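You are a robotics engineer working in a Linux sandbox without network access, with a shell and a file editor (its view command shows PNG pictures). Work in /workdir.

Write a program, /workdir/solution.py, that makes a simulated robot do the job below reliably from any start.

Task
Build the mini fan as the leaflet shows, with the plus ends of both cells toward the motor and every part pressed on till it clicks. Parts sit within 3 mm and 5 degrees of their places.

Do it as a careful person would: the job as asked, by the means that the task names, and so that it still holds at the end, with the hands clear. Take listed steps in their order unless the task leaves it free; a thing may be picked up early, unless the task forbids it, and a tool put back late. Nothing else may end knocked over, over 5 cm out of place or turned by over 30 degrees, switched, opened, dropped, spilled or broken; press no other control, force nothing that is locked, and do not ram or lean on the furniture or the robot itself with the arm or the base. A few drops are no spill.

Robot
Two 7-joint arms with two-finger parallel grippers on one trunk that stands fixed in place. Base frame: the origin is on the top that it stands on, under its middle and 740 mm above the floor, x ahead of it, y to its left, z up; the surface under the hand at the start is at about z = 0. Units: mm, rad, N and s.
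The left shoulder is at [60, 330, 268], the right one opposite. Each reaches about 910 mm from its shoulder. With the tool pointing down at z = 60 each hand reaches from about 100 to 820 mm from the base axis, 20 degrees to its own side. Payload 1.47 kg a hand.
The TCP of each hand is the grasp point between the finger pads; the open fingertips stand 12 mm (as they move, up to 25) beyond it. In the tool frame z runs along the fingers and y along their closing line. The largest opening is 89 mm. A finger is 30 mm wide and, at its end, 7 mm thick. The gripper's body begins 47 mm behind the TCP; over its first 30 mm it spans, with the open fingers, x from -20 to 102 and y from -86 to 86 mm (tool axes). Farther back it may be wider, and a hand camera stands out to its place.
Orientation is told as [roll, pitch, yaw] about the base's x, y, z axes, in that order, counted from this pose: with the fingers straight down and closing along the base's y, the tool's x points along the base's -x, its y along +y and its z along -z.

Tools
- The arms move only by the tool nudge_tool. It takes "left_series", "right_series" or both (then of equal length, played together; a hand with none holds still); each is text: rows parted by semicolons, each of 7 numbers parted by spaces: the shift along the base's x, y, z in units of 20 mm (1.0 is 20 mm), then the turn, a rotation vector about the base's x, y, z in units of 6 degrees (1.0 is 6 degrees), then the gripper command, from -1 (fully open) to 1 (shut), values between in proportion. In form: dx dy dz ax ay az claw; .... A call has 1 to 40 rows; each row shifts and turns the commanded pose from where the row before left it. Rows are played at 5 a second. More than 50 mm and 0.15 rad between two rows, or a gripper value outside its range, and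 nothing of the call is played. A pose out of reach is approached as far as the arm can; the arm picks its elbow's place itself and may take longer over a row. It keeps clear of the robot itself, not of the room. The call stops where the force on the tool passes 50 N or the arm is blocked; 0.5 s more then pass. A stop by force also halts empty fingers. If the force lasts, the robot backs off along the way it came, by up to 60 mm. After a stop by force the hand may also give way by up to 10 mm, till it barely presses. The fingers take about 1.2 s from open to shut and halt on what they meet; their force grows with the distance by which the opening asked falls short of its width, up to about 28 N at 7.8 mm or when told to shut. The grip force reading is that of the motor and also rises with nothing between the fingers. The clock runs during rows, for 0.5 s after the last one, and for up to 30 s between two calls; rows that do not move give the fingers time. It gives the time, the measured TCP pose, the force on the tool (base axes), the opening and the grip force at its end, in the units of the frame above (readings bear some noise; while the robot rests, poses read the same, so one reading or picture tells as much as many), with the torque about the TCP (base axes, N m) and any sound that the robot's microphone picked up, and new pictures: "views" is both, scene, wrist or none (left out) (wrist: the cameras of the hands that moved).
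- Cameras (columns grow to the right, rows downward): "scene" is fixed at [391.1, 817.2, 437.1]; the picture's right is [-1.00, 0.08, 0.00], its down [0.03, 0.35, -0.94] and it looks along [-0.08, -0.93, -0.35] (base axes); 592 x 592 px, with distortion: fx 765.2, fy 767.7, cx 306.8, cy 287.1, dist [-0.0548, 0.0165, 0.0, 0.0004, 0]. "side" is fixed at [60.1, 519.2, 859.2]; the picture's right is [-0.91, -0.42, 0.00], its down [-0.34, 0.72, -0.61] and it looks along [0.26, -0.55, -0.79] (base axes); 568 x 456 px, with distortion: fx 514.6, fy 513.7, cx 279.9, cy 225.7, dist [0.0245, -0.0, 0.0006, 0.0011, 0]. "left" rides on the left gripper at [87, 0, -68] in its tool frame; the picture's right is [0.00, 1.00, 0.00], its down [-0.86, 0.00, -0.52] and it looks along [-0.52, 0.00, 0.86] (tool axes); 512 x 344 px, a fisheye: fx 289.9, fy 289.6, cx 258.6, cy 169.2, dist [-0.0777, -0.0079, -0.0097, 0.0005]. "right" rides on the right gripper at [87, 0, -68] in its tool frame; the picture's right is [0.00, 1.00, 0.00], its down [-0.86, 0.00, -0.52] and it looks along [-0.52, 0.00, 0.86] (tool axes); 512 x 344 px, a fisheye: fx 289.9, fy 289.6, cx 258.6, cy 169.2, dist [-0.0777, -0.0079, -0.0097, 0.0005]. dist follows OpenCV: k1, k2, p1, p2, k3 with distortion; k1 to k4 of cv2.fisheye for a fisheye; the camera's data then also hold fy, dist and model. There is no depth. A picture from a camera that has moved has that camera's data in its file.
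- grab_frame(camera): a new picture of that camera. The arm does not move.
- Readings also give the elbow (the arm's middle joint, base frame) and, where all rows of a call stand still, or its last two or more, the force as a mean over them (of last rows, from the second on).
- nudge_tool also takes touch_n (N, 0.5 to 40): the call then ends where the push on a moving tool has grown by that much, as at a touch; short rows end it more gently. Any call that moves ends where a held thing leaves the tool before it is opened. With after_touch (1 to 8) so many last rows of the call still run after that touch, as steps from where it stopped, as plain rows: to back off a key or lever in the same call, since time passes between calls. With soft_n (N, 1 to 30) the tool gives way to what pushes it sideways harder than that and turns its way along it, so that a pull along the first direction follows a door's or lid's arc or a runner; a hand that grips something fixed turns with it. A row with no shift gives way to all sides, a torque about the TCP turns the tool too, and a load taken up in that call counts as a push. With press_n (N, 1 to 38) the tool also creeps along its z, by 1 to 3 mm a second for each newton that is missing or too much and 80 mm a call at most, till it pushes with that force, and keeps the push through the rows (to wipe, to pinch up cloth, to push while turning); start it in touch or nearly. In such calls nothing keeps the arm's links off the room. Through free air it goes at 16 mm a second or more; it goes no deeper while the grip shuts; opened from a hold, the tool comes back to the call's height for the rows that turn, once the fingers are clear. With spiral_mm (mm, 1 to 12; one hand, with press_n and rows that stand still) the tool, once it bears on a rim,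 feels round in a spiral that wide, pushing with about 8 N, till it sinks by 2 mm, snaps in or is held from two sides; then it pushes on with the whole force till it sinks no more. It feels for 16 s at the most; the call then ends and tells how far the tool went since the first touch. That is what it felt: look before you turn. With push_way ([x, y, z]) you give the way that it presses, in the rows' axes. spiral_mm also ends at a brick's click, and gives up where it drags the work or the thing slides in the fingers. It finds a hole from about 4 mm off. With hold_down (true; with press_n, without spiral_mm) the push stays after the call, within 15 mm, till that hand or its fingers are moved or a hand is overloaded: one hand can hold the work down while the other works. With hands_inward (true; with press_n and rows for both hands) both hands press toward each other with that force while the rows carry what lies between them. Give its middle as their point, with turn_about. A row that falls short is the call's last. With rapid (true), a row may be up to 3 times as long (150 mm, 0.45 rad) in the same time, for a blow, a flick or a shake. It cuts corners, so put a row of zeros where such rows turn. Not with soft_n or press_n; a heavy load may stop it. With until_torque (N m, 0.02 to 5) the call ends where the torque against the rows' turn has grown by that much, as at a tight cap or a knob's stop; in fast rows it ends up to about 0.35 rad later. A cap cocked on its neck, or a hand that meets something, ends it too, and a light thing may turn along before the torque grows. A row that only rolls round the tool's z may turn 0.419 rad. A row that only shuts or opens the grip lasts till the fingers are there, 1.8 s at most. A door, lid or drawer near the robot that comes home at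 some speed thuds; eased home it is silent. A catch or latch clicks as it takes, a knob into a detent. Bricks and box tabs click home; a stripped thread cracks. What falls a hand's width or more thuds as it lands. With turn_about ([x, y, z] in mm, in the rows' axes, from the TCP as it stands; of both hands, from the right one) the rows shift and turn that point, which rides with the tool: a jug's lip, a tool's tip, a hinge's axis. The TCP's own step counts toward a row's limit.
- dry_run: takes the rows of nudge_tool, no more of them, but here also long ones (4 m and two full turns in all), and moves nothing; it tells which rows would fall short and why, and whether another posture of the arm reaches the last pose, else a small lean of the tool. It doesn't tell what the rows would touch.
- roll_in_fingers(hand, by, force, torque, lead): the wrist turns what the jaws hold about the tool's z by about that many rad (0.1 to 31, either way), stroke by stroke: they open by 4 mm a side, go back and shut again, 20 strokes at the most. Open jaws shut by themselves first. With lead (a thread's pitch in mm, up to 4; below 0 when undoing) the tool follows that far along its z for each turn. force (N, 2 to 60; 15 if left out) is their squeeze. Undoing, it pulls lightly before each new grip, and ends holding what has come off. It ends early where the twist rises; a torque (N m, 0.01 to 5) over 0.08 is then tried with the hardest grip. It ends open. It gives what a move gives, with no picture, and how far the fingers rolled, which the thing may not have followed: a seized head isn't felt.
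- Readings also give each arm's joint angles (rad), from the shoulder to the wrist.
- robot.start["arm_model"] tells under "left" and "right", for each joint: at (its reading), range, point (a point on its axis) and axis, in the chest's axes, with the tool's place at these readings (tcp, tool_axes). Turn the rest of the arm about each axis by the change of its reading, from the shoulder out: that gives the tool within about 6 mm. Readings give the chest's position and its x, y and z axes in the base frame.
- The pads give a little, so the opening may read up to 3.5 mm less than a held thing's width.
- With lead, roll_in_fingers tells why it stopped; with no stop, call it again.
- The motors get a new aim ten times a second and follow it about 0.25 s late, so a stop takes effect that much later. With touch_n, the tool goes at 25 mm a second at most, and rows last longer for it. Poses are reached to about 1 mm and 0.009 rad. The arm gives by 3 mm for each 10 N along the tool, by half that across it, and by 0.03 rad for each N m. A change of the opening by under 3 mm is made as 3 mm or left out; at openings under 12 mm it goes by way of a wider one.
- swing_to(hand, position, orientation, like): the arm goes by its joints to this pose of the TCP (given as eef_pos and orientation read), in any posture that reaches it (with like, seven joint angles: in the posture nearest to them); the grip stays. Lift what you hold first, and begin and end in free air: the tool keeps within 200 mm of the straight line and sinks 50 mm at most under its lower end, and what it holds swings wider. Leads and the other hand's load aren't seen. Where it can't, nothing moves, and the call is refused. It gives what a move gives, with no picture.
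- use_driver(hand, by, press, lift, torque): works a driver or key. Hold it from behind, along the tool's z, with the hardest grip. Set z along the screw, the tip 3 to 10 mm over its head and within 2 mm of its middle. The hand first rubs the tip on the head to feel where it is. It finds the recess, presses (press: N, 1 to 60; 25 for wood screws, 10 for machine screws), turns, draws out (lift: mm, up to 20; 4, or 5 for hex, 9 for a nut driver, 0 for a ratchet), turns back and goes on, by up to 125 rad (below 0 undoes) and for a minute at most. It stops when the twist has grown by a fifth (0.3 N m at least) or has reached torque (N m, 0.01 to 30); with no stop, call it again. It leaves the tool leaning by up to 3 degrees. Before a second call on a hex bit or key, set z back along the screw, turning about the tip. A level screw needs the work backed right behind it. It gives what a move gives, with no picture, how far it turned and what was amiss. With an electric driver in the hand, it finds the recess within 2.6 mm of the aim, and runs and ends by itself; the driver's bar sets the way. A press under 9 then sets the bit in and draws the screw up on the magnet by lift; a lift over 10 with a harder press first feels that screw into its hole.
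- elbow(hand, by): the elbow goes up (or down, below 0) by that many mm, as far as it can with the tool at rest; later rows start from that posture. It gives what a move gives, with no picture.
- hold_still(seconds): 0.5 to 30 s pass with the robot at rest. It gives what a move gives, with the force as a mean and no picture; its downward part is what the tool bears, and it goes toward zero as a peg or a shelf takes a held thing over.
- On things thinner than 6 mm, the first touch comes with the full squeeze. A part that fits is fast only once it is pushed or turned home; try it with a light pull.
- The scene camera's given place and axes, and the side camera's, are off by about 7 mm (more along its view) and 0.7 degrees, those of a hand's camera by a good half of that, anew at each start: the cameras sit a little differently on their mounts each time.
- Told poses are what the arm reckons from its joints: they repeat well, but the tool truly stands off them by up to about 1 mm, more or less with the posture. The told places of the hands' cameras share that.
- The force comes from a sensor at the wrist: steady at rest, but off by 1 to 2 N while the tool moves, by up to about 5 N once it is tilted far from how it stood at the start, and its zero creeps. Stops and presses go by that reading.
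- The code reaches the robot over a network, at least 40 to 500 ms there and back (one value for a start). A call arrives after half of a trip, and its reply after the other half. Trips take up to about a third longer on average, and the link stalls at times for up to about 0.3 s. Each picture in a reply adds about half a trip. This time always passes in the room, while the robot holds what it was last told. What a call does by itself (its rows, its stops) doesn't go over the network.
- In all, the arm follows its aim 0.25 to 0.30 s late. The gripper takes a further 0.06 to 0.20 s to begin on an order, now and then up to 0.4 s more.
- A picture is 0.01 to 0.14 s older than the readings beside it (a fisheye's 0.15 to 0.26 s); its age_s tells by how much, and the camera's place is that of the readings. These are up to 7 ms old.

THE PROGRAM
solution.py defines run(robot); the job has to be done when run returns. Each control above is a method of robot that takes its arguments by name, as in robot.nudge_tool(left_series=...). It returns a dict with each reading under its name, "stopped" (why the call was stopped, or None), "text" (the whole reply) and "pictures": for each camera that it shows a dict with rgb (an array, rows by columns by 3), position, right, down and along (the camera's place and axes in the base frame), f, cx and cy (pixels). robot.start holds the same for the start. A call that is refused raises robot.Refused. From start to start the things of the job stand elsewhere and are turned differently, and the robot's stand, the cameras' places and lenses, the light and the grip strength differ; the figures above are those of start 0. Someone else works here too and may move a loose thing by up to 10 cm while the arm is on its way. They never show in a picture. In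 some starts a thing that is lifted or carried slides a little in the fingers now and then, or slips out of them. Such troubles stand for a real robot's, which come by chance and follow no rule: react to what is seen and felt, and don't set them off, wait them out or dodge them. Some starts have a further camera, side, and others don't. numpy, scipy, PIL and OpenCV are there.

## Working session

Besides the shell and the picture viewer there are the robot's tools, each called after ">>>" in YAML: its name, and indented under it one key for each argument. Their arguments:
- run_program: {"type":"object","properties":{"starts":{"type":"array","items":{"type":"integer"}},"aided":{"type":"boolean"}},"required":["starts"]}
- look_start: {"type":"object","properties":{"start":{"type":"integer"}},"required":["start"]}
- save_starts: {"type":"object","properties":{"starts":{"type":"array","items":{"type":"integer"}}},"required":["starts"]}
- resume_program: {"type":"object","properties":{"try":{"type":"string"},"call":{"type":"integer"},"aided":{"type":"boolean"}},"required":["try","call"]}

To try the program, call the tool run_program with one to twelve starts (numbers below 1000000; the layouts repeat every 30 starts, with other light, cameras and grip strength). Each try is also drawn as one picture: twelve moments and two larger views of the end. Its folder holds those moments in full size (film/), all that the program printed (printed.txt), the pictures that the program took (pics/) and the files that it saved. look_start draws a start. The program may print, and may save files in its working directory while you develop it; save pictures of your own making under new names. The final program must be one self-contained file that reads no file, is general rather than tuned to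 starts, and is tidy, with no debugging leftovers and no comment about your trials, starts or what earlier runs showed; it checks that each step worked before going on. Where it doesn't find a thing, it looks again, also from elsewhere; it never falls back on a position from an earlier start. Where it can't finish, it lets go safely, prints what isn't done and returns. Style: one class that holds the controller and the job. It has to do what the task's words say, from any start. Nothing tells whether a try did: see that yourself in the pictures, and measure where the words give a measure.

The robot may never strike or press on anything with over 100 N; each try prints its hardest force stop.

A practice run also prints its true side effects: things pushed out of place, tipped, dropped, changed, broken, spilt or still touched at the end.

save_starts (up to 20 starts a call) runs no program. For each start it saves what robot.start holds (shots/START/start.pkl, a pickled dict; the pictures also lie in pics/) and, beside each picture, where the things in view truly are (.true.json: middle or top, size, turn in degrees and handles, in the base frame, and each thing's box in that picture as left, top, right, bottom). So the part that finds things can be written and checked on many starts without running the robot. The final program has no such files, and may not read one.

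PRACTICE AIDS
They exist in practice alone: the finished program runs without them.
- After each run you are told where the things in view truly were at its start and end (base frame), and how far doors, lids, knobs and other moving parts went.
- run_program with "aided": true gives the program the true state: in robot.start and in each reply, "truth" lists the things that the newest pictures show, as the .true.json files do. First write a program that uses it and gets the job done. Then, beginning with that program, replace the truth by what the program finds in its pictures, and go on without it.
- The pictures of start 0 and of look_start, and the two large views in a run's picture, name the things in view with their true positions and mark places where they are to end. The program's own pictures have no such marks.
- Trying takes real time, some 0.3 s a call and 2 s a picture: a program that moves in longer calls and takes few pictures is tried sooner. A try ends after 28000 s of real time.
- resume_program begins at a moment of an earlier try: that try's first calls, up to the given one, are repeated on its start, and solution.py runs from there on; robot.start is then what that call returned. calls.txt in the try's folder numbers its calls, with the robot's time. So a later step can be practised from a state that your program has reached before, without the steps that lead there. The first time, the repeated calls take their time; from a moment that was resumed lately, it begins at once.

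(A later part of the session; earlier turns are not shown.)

View /workdir/m1.png

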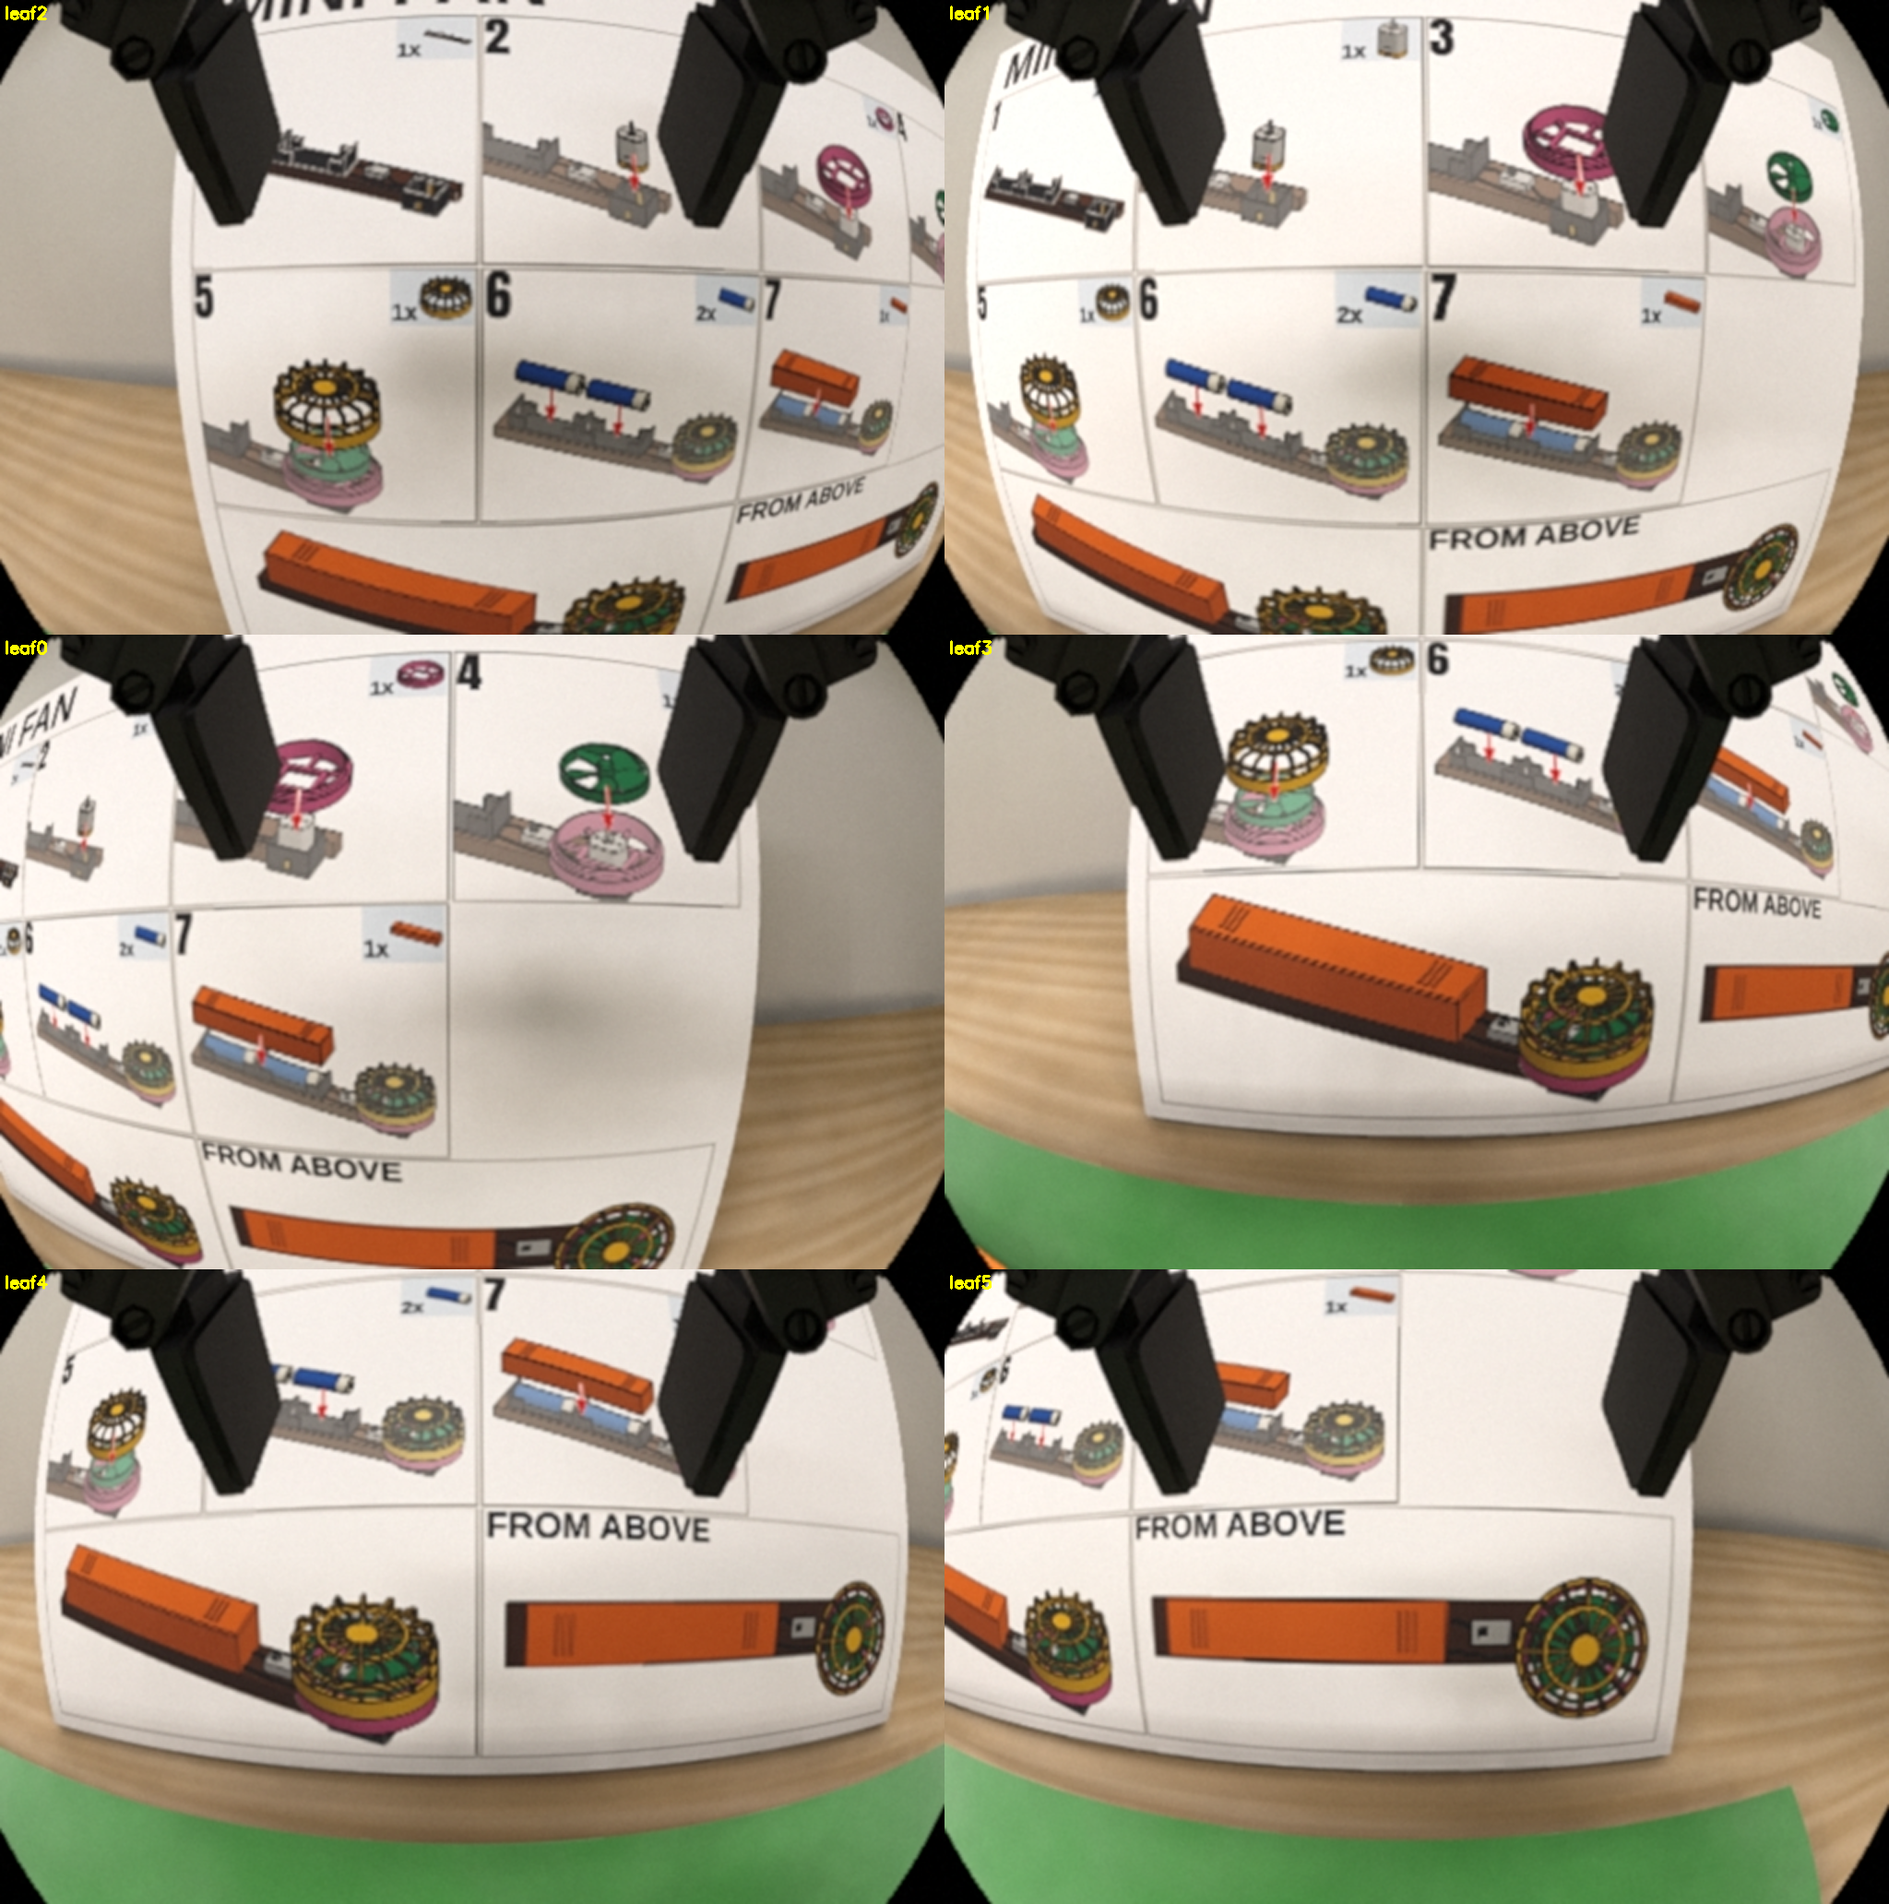

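View /workdir/m2.png

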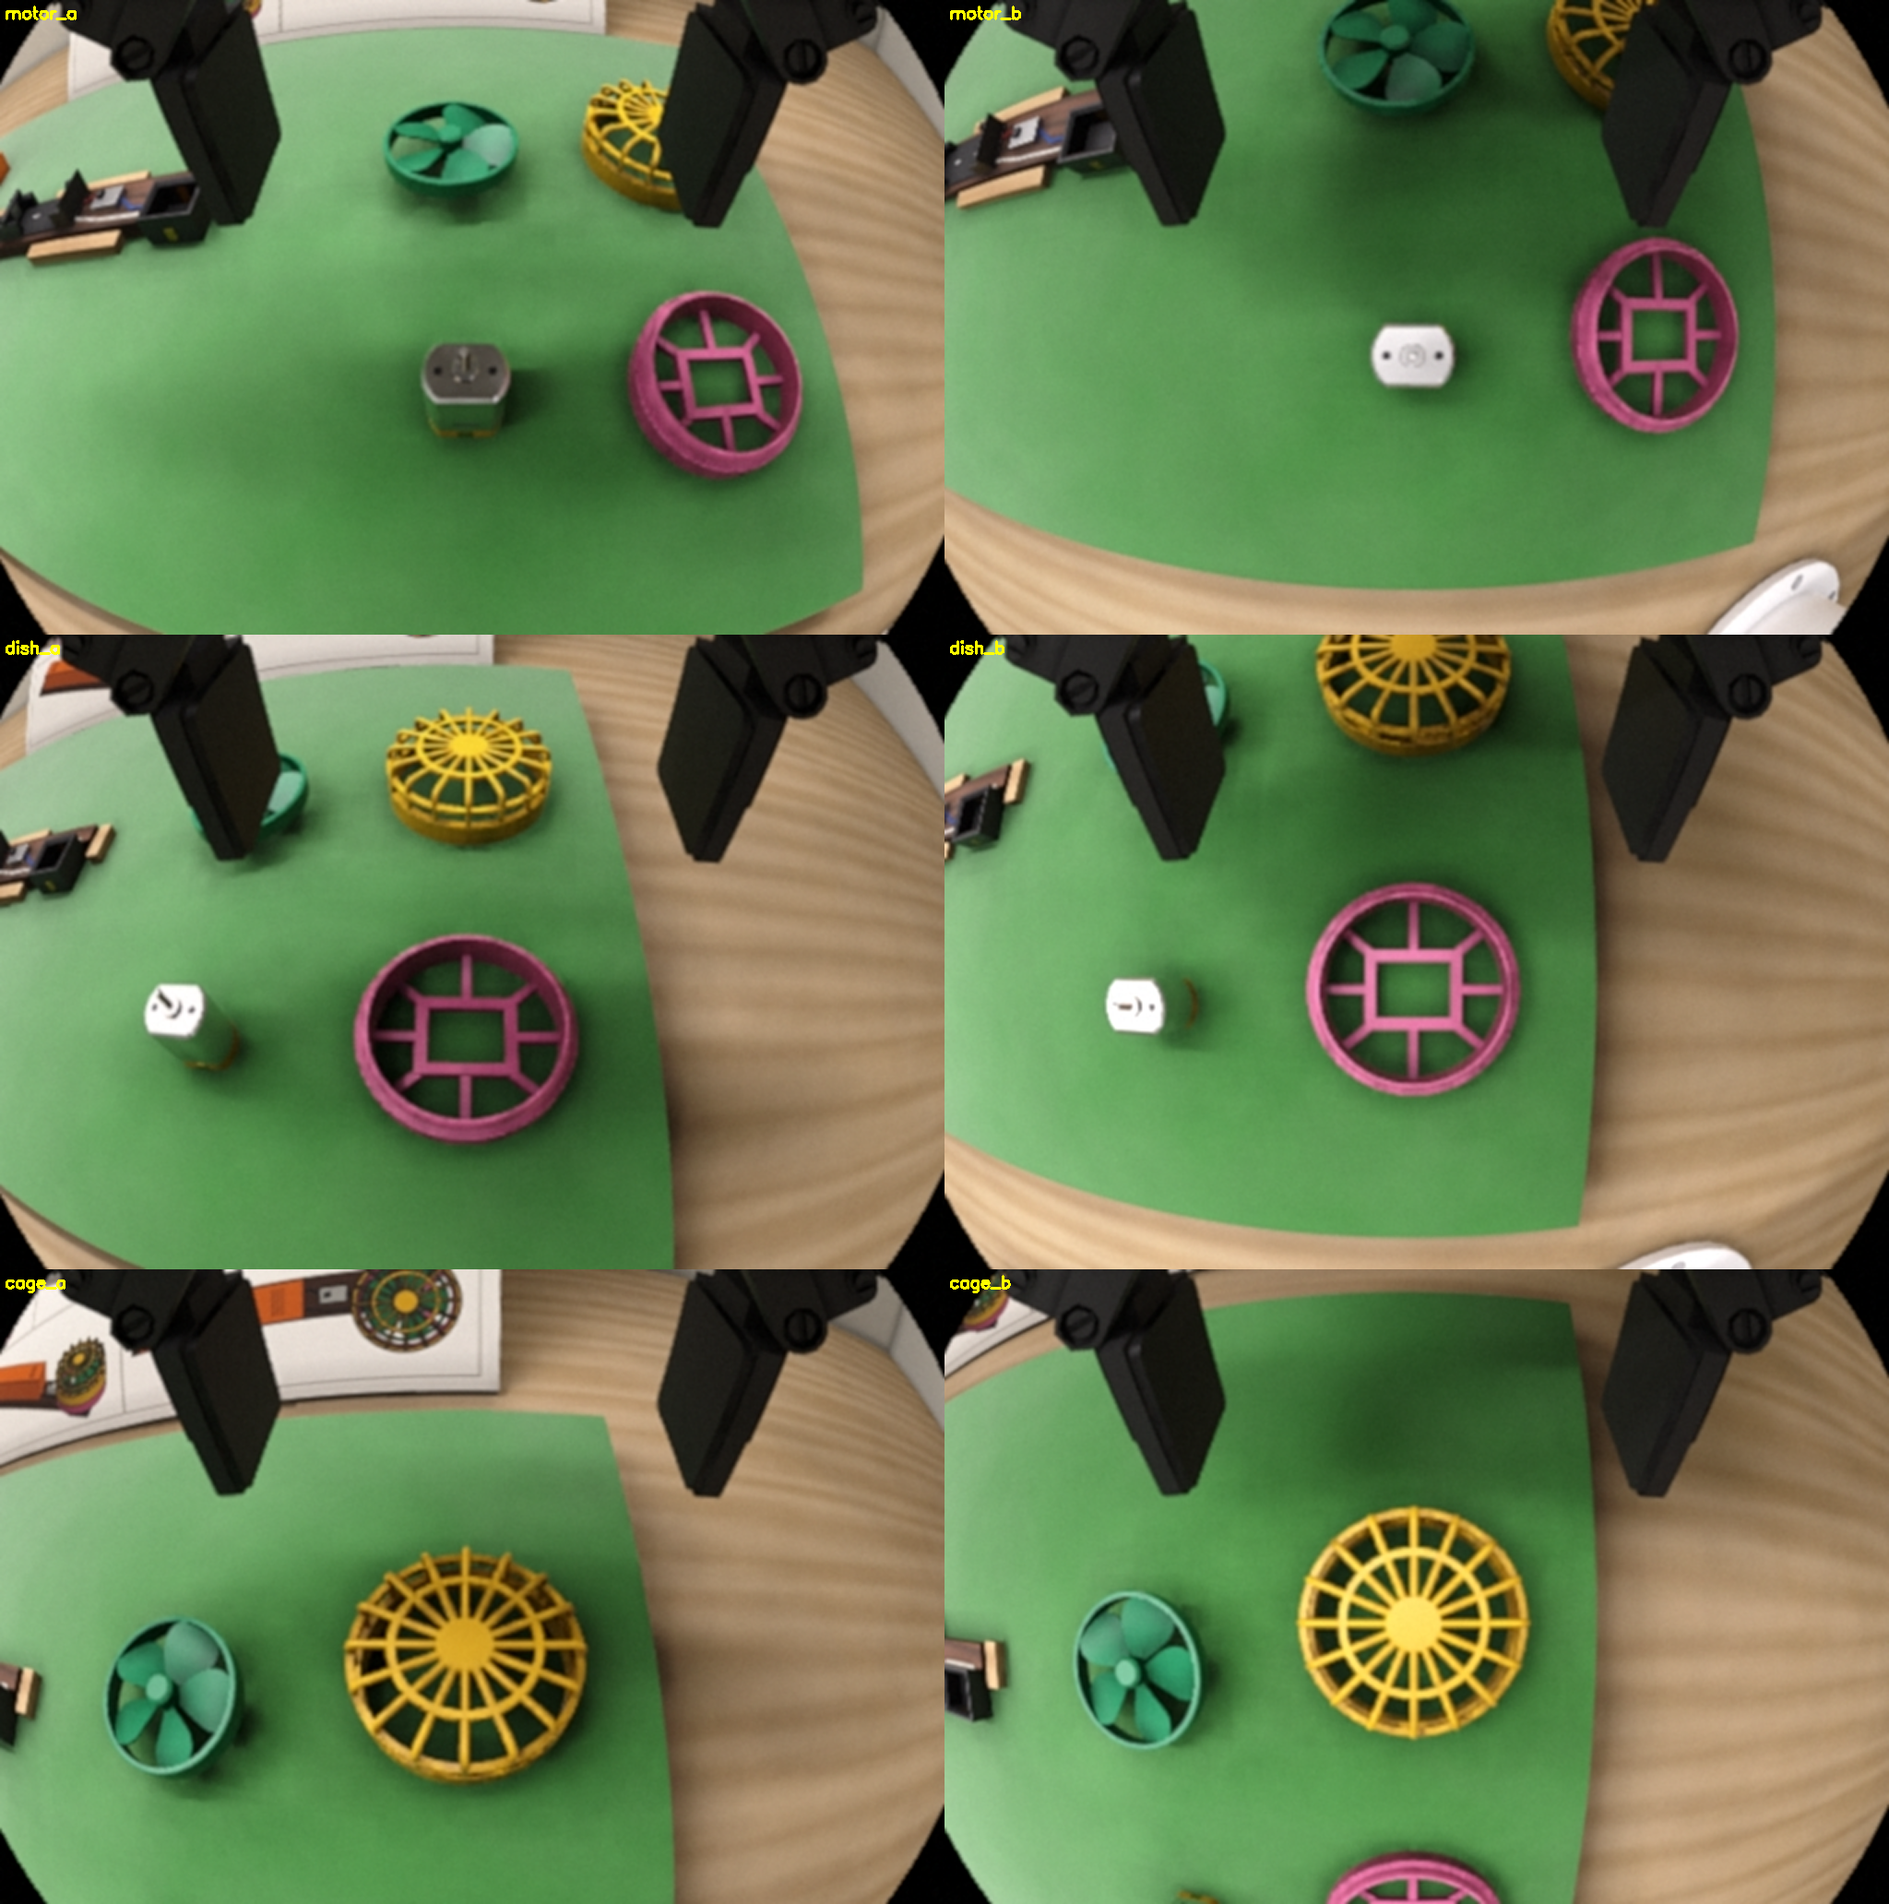

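View /workdir/m3.png

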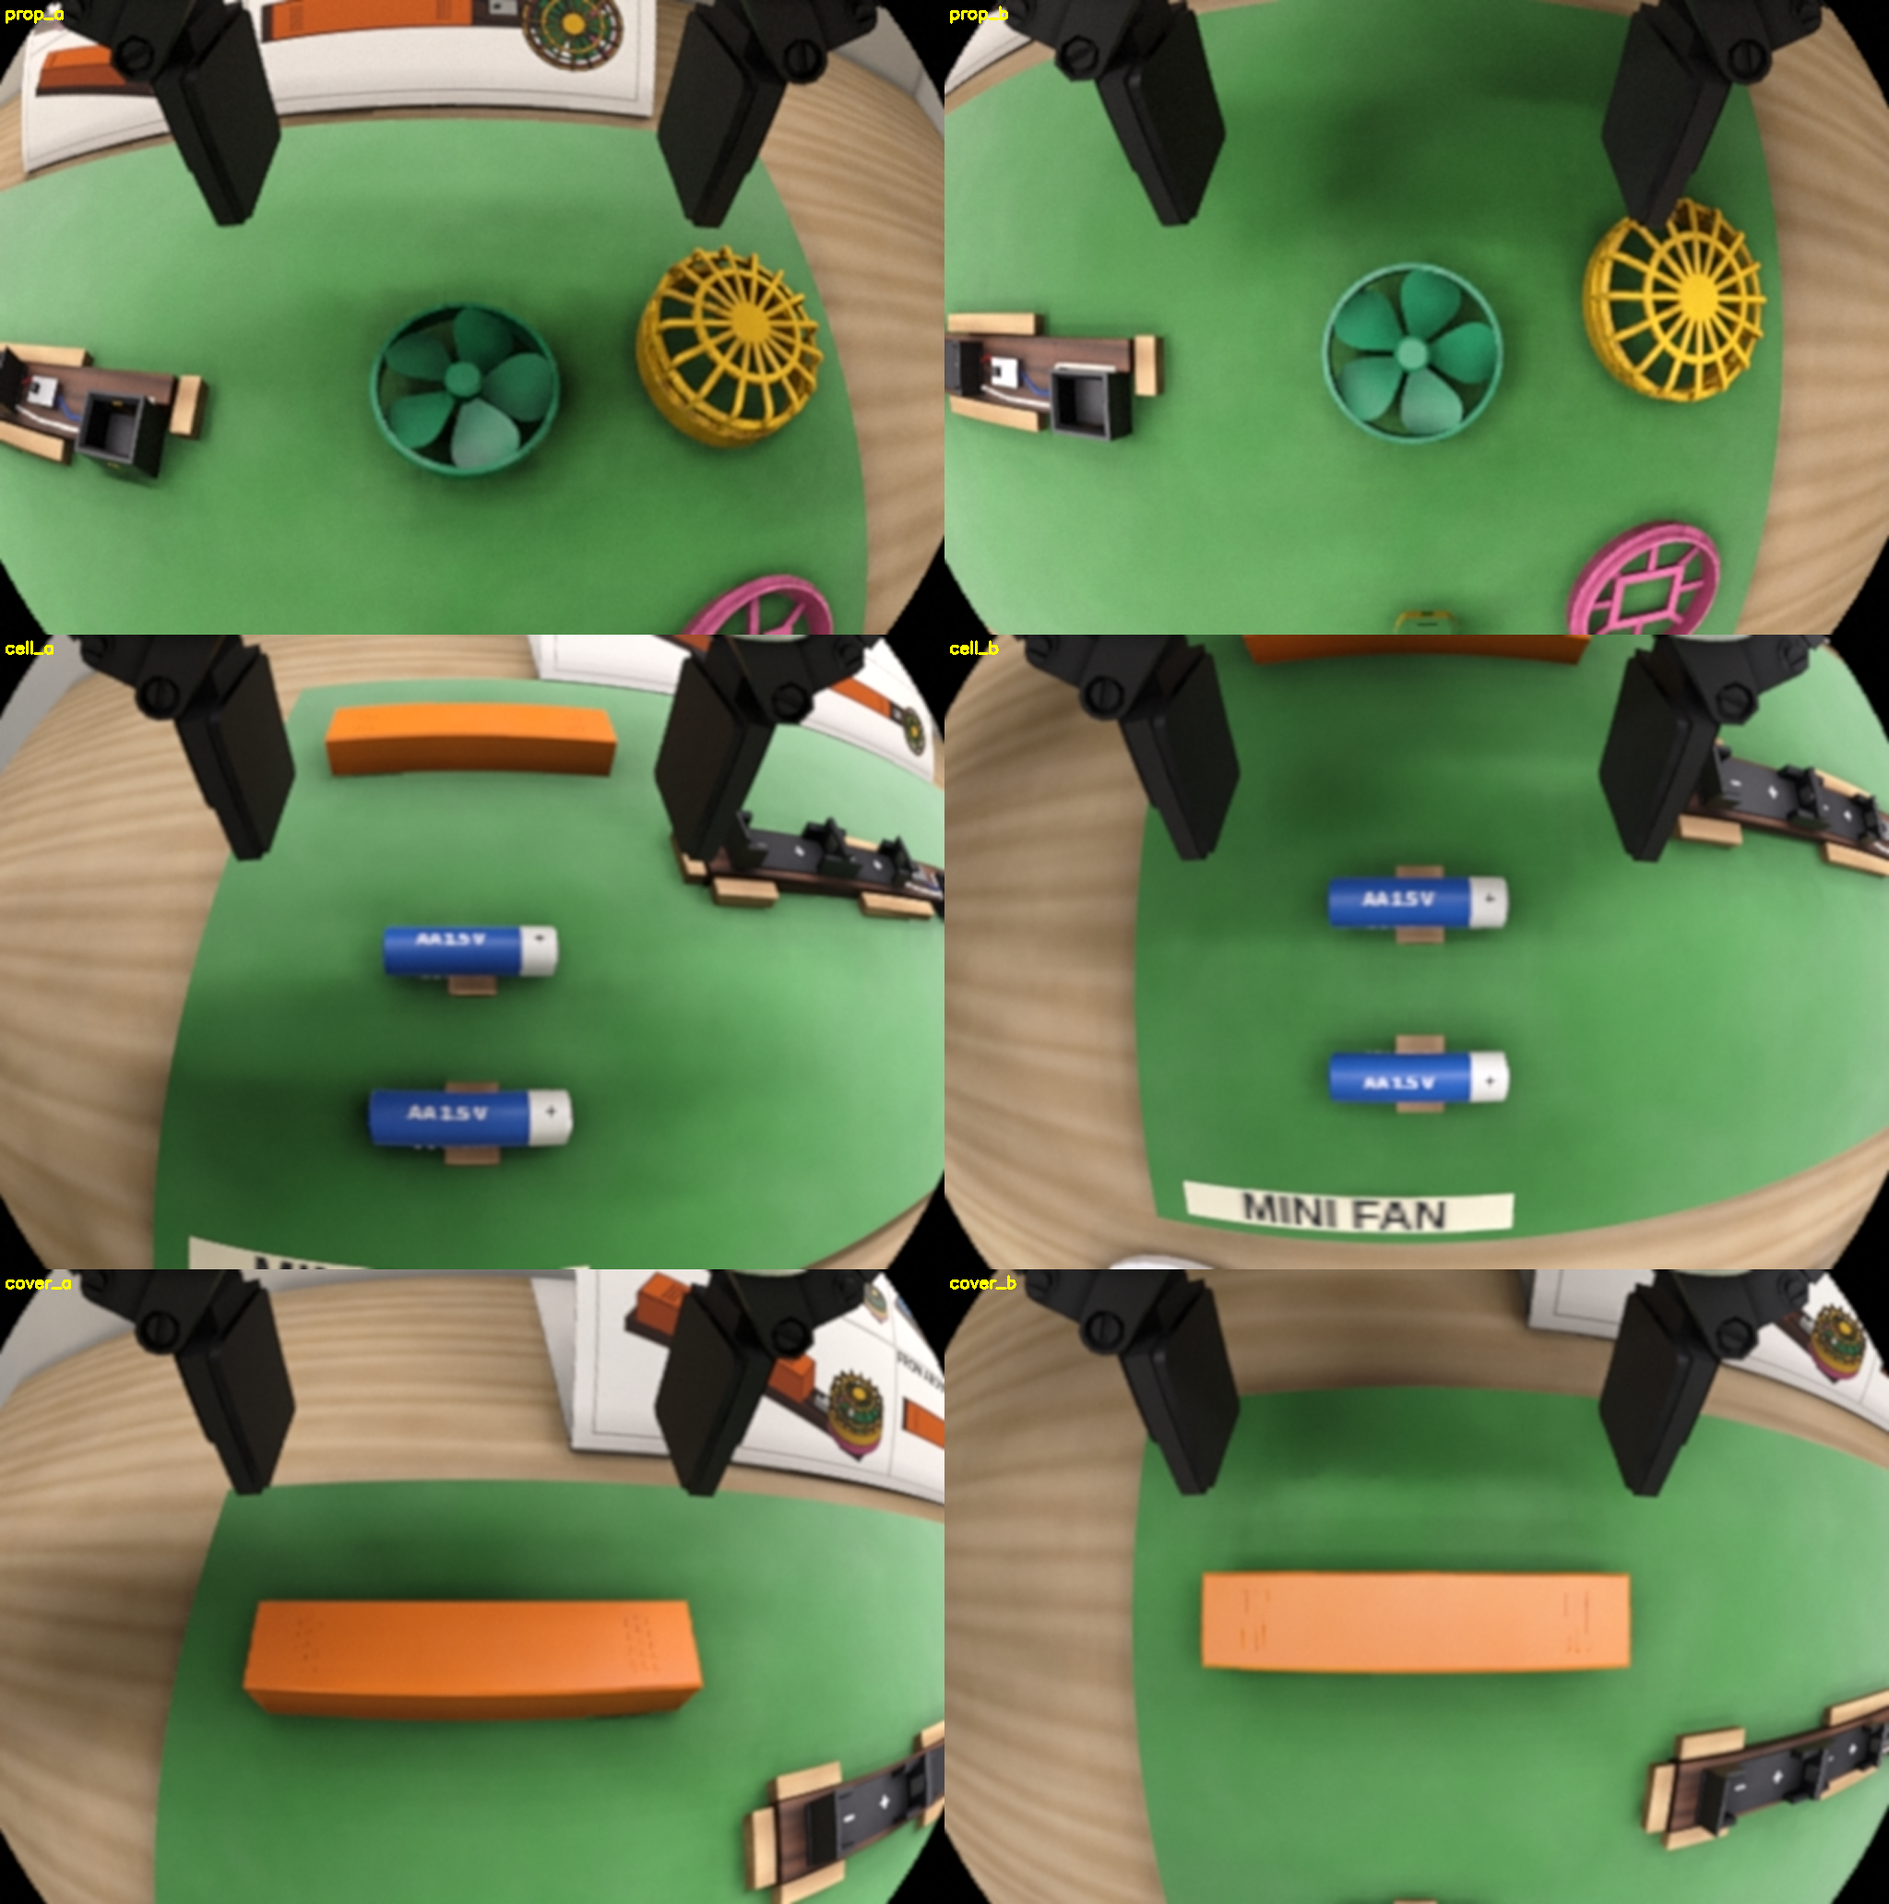

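View /workdir/m4.png

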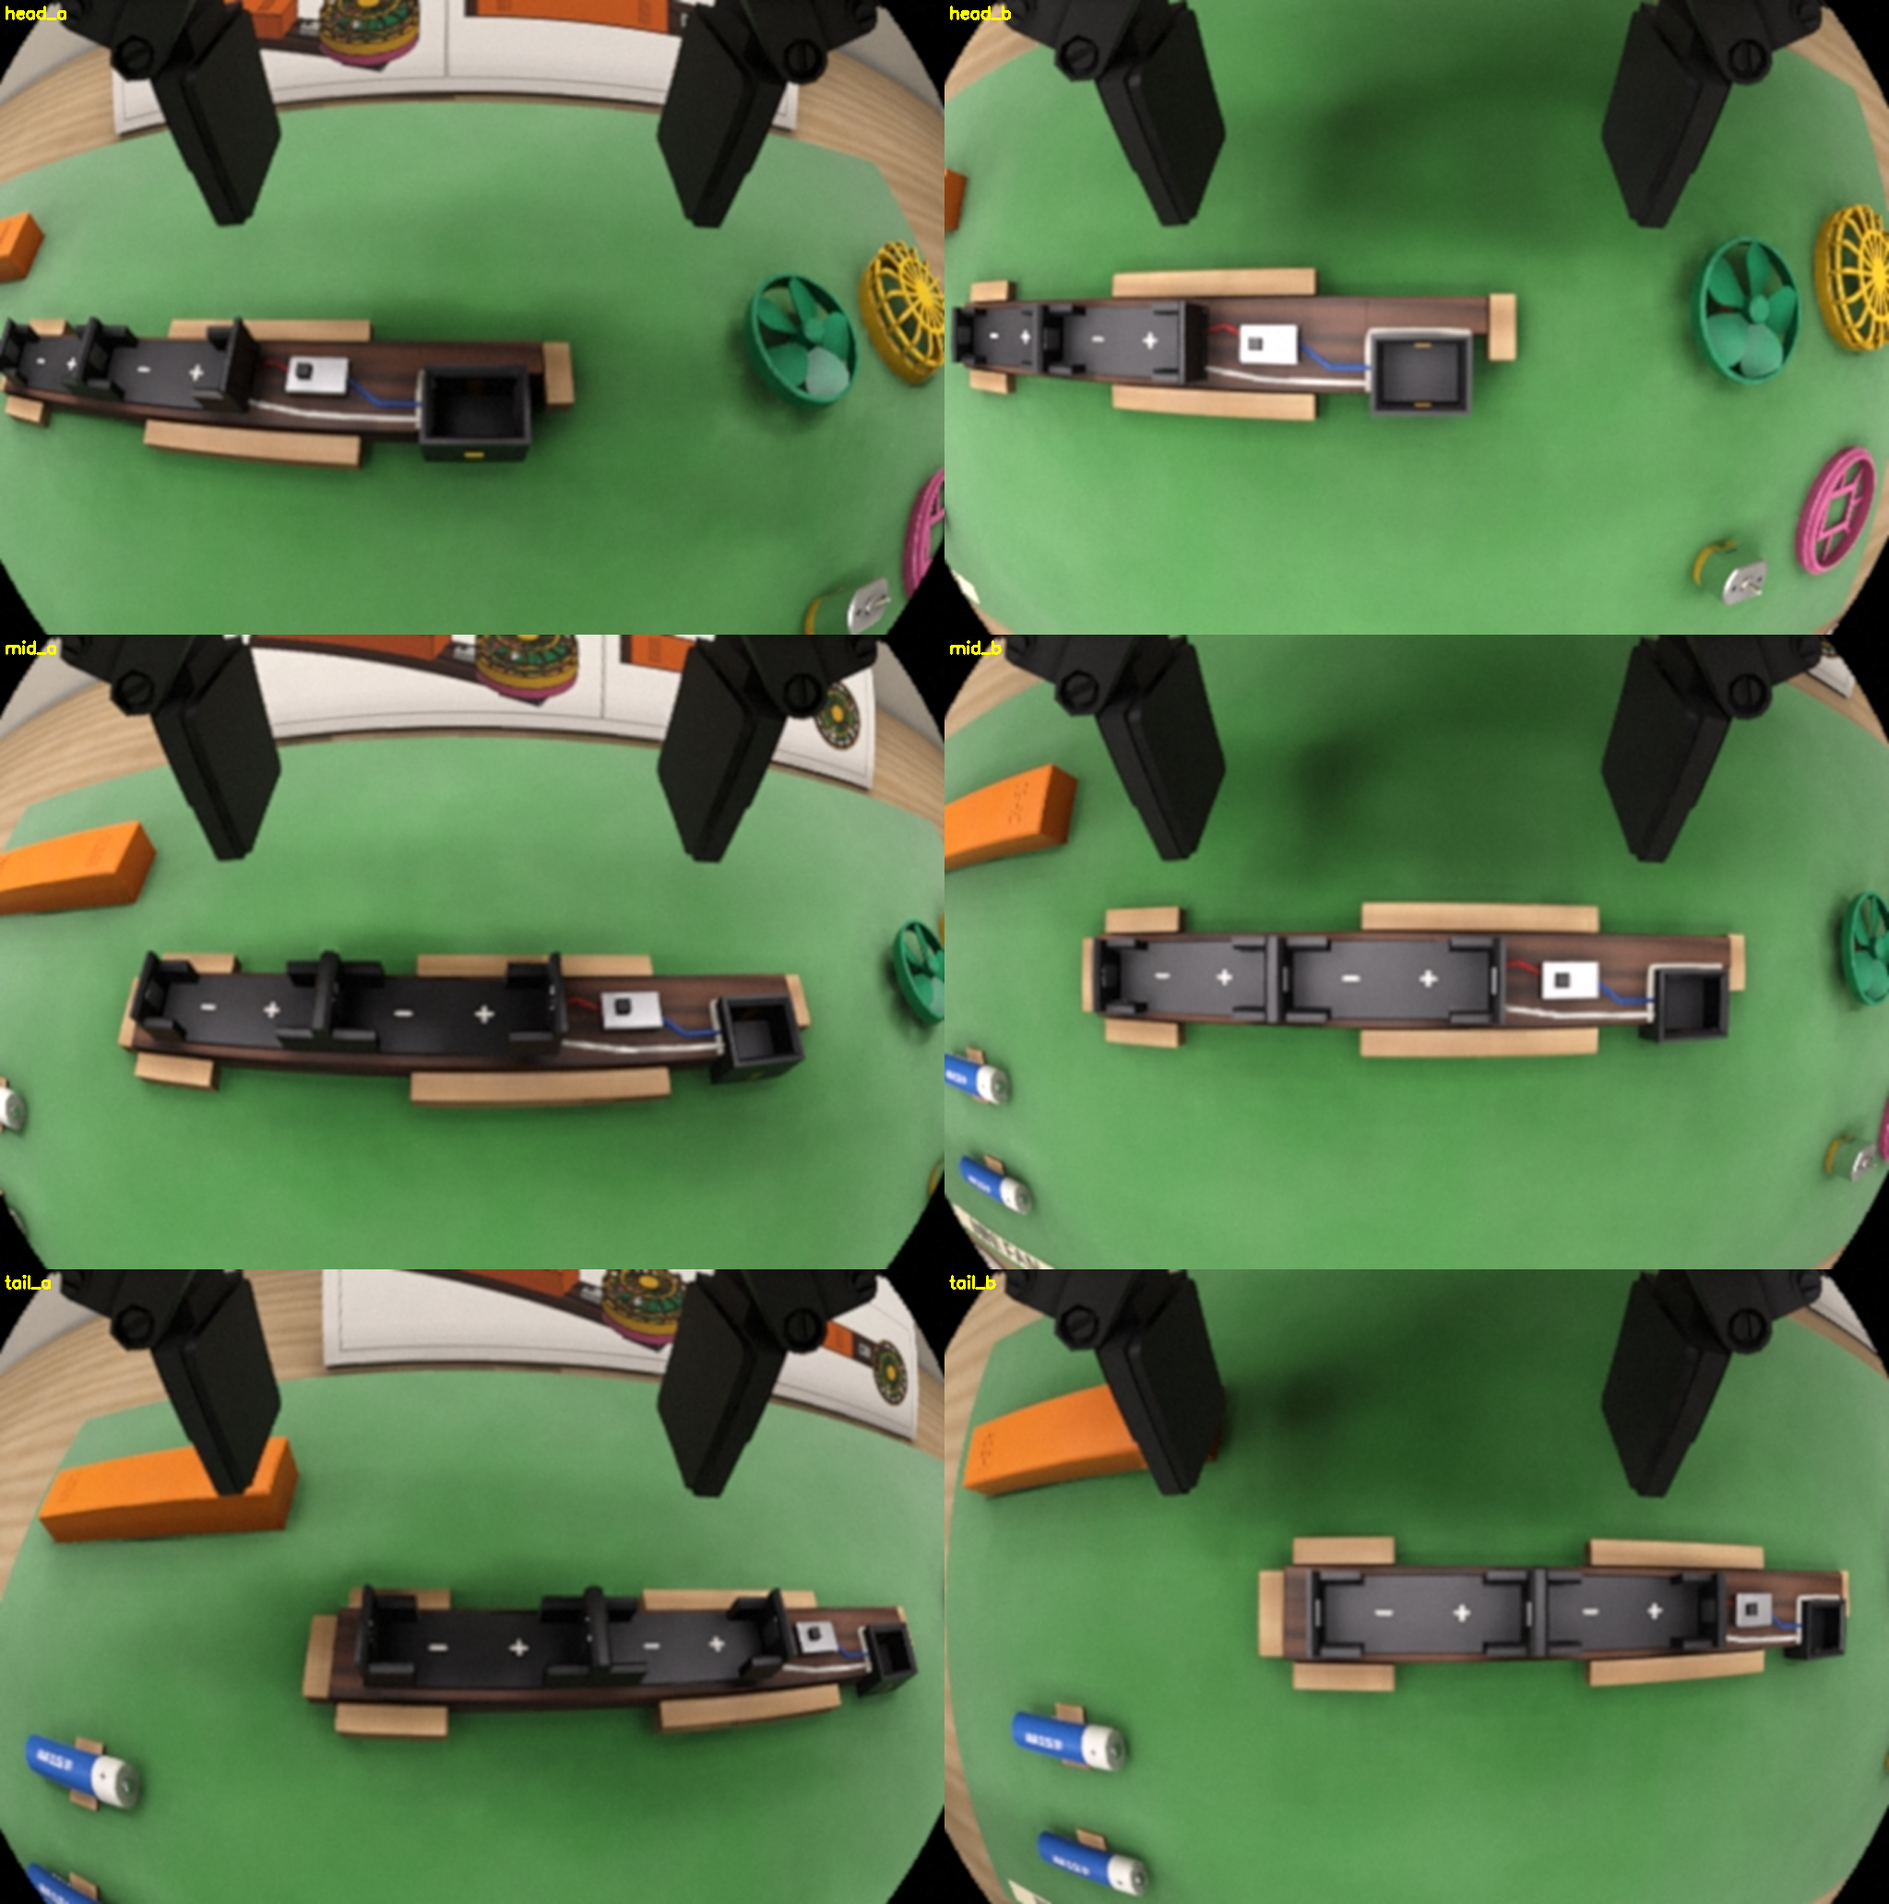

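```bash
cd /workdir; cat > dev/geo.py <<'E'
import numpy as np, cv2, pickle
from scipy.spatial.transform import Rotation as Rot
def load(f): return pickle.load(open(f,'rb'))
def proj(p,X,corr=None):
    R=np.array([p['right'],p['down'],p['along']],float)
    c=(np.asarray(X,float)-np.array(p['position']))@R.T
    if corr is not None:
        c=(c-corr[:3])@Rot.from_rotvec(corr[3:6]).as_matrix()
    r=np.hypot(c[...,0],c[...,1]); th=np.arctan2(r,c[...,2]); k=p['dist']; t2=th*th
    td=th*(1+t2*(k[0]+t2*(k[1]+t2*(k[2]+t2*k[3]))))
    s=td/np.maximum(r,1e-9)
    return np.stack([p['cx']+p['f']*s*c[...,0],p['cy']+p['fy']*s*c[...,1]],-1)
def ortho(p,cx,cy,z,w,h,sc=8,corr=None,grid=5):
    # up=+x, right=-y
    ys=cy+w/2-(np.arange(int(w*sc))+.5)/sc; xs=cx+h/2-(np.arange(int(h*sc))+.5)/sc
    X,Y=np.meshgrid(xs,ys,indexing='ij')
    uv=proj(p,np.stack([X,Y,np.full_like(X,z)],-1),corr).astype(np.float32)
    im=cv2.remap(np.ascontiguousarray(p['rgb'][...,::-1]),uv[...,0],uv[...,1],cv2.INTER_CUBIC)
    im=(255*(im/255.)**0.7).astype(np.uint8)
    if grid:
        for y in np.arange(np.ceil((cy-w/2)/grid)*grid,cy+w/2,grid):
            u=int((cy+w/2-y)*sc)
            for x in np.arange(np.ceil((cx-h/2)/grid)*grid,cx+h/2,grid):
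                v=int((cx+h/2-x)*sc); cv2.circle(im,(u,v),1,(0,255,255) if (x%10 or y%10) else (0,0,255),-1)
            if y%10==0: cv2.putText(im,'%d'%y,(u-12,12),0,0.4,(255,255,255),1)
        for x in np.arange(np.ceil((cx-h/2)/10)*10,cx+h/2,10):
            cv2.putText(im,'%d'%x,(0,int((cx+h/2-x)*sc)+4),0,0.4,(255,255,255),1)
    return im
E
cat > t.py <<'E'
import sys; sys.path.insert(0,'dev')
from geo import *
R='runs/003_start0/'
ims=[ortho(load(R+n+'.pkl')['pic'],307,45,z,230,60) for n,z in [('mid_b',33),('mid_b',51),('mid_a',33),('mid_a',51)]]
cv2.imwrite('m1.png',np.vstack(ims))
print(load(R+'mid_b.pkl')['truth'])
E
python3 t.py
```

```text
[{'name': 'fan motor', 'centre': [230.0, -145.0, 42.0], 'size': [20.0, 15.0, 34.0], 'yaw': -90.0, 'tilt': 0, 'foot_top_z': [25.0, 59.0]}, {'name': 'guard dish', 'centre': [235.0, -220.0, 31.0], 'size': [58.0, 58.0, 12.0], 'yaw': -90.0, 'tilt': 0, 'foot_top_z': [25.0, 37.0]}, {'name': 'fan propeller', 'centre': [320.0, -140.0, 41.0], 'size': [46.0, 46.0, 11.0], 'yaw': -90.0, 'tilt': 0, 'foot_top_z': [35.0, 46.0]}, {'name': 'guard cage', 'centre': [335.0, -220.0, 36.0], 'size': [59.0, 59.0, 22.0], 'yaw': -90.0, 'tilt': 0, 'foot_top_z': [25.0, 47.0]}, {'name': 'blue cell', 'centre': [215.0, 230.0, 32.0], 'size': [50.0, 14.0, 14.0], 'yaw': -90.0, 'tilt': 2, 'foot_top_z': [25.0, 39.0]}, {'name': 'blue cell', 'centre': [265.0, 230.0, 32.0], 'size': [50.0, 14.0, 14.0], 'yaw': -90.0, 'tilt': 2, 'foot_top_z': [25.0, 39.0]}, {'name': 'battery cover', 'centre': [370.0, 230.0, 35.0], 'size': [118.0, 26.0, 20.0], 'yaw': -90.0, 'tilt': 0, 'foot_top_z': [25.0, 45.0]}, {'name': 'fan stick', 'centre': [307.0, 45.0, 38.0], 'size': [200.0, 31.0, 26.0], 'yaw': -90.0, 'tilt': 0, 'foot_top_z': [25.0, 51.0]}, {'name': 'mini fan board', 'centre':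 [300.0, 25.0, 21.0], 'size': [600.0, 290.0, 41.0], 'yaw': -90.0, 'tilt': 0, 'foot_top_z': [0.0, 41.0]}, {'name': 'mini fan leaflet', 'centre': [580.0, -24.0, 133.0], 'size': [420.0, 193.0, 265.0], 'yaw': -90.0, 'tilt': 0, 'foot_top_z': [0.0, 265.0]}]
```

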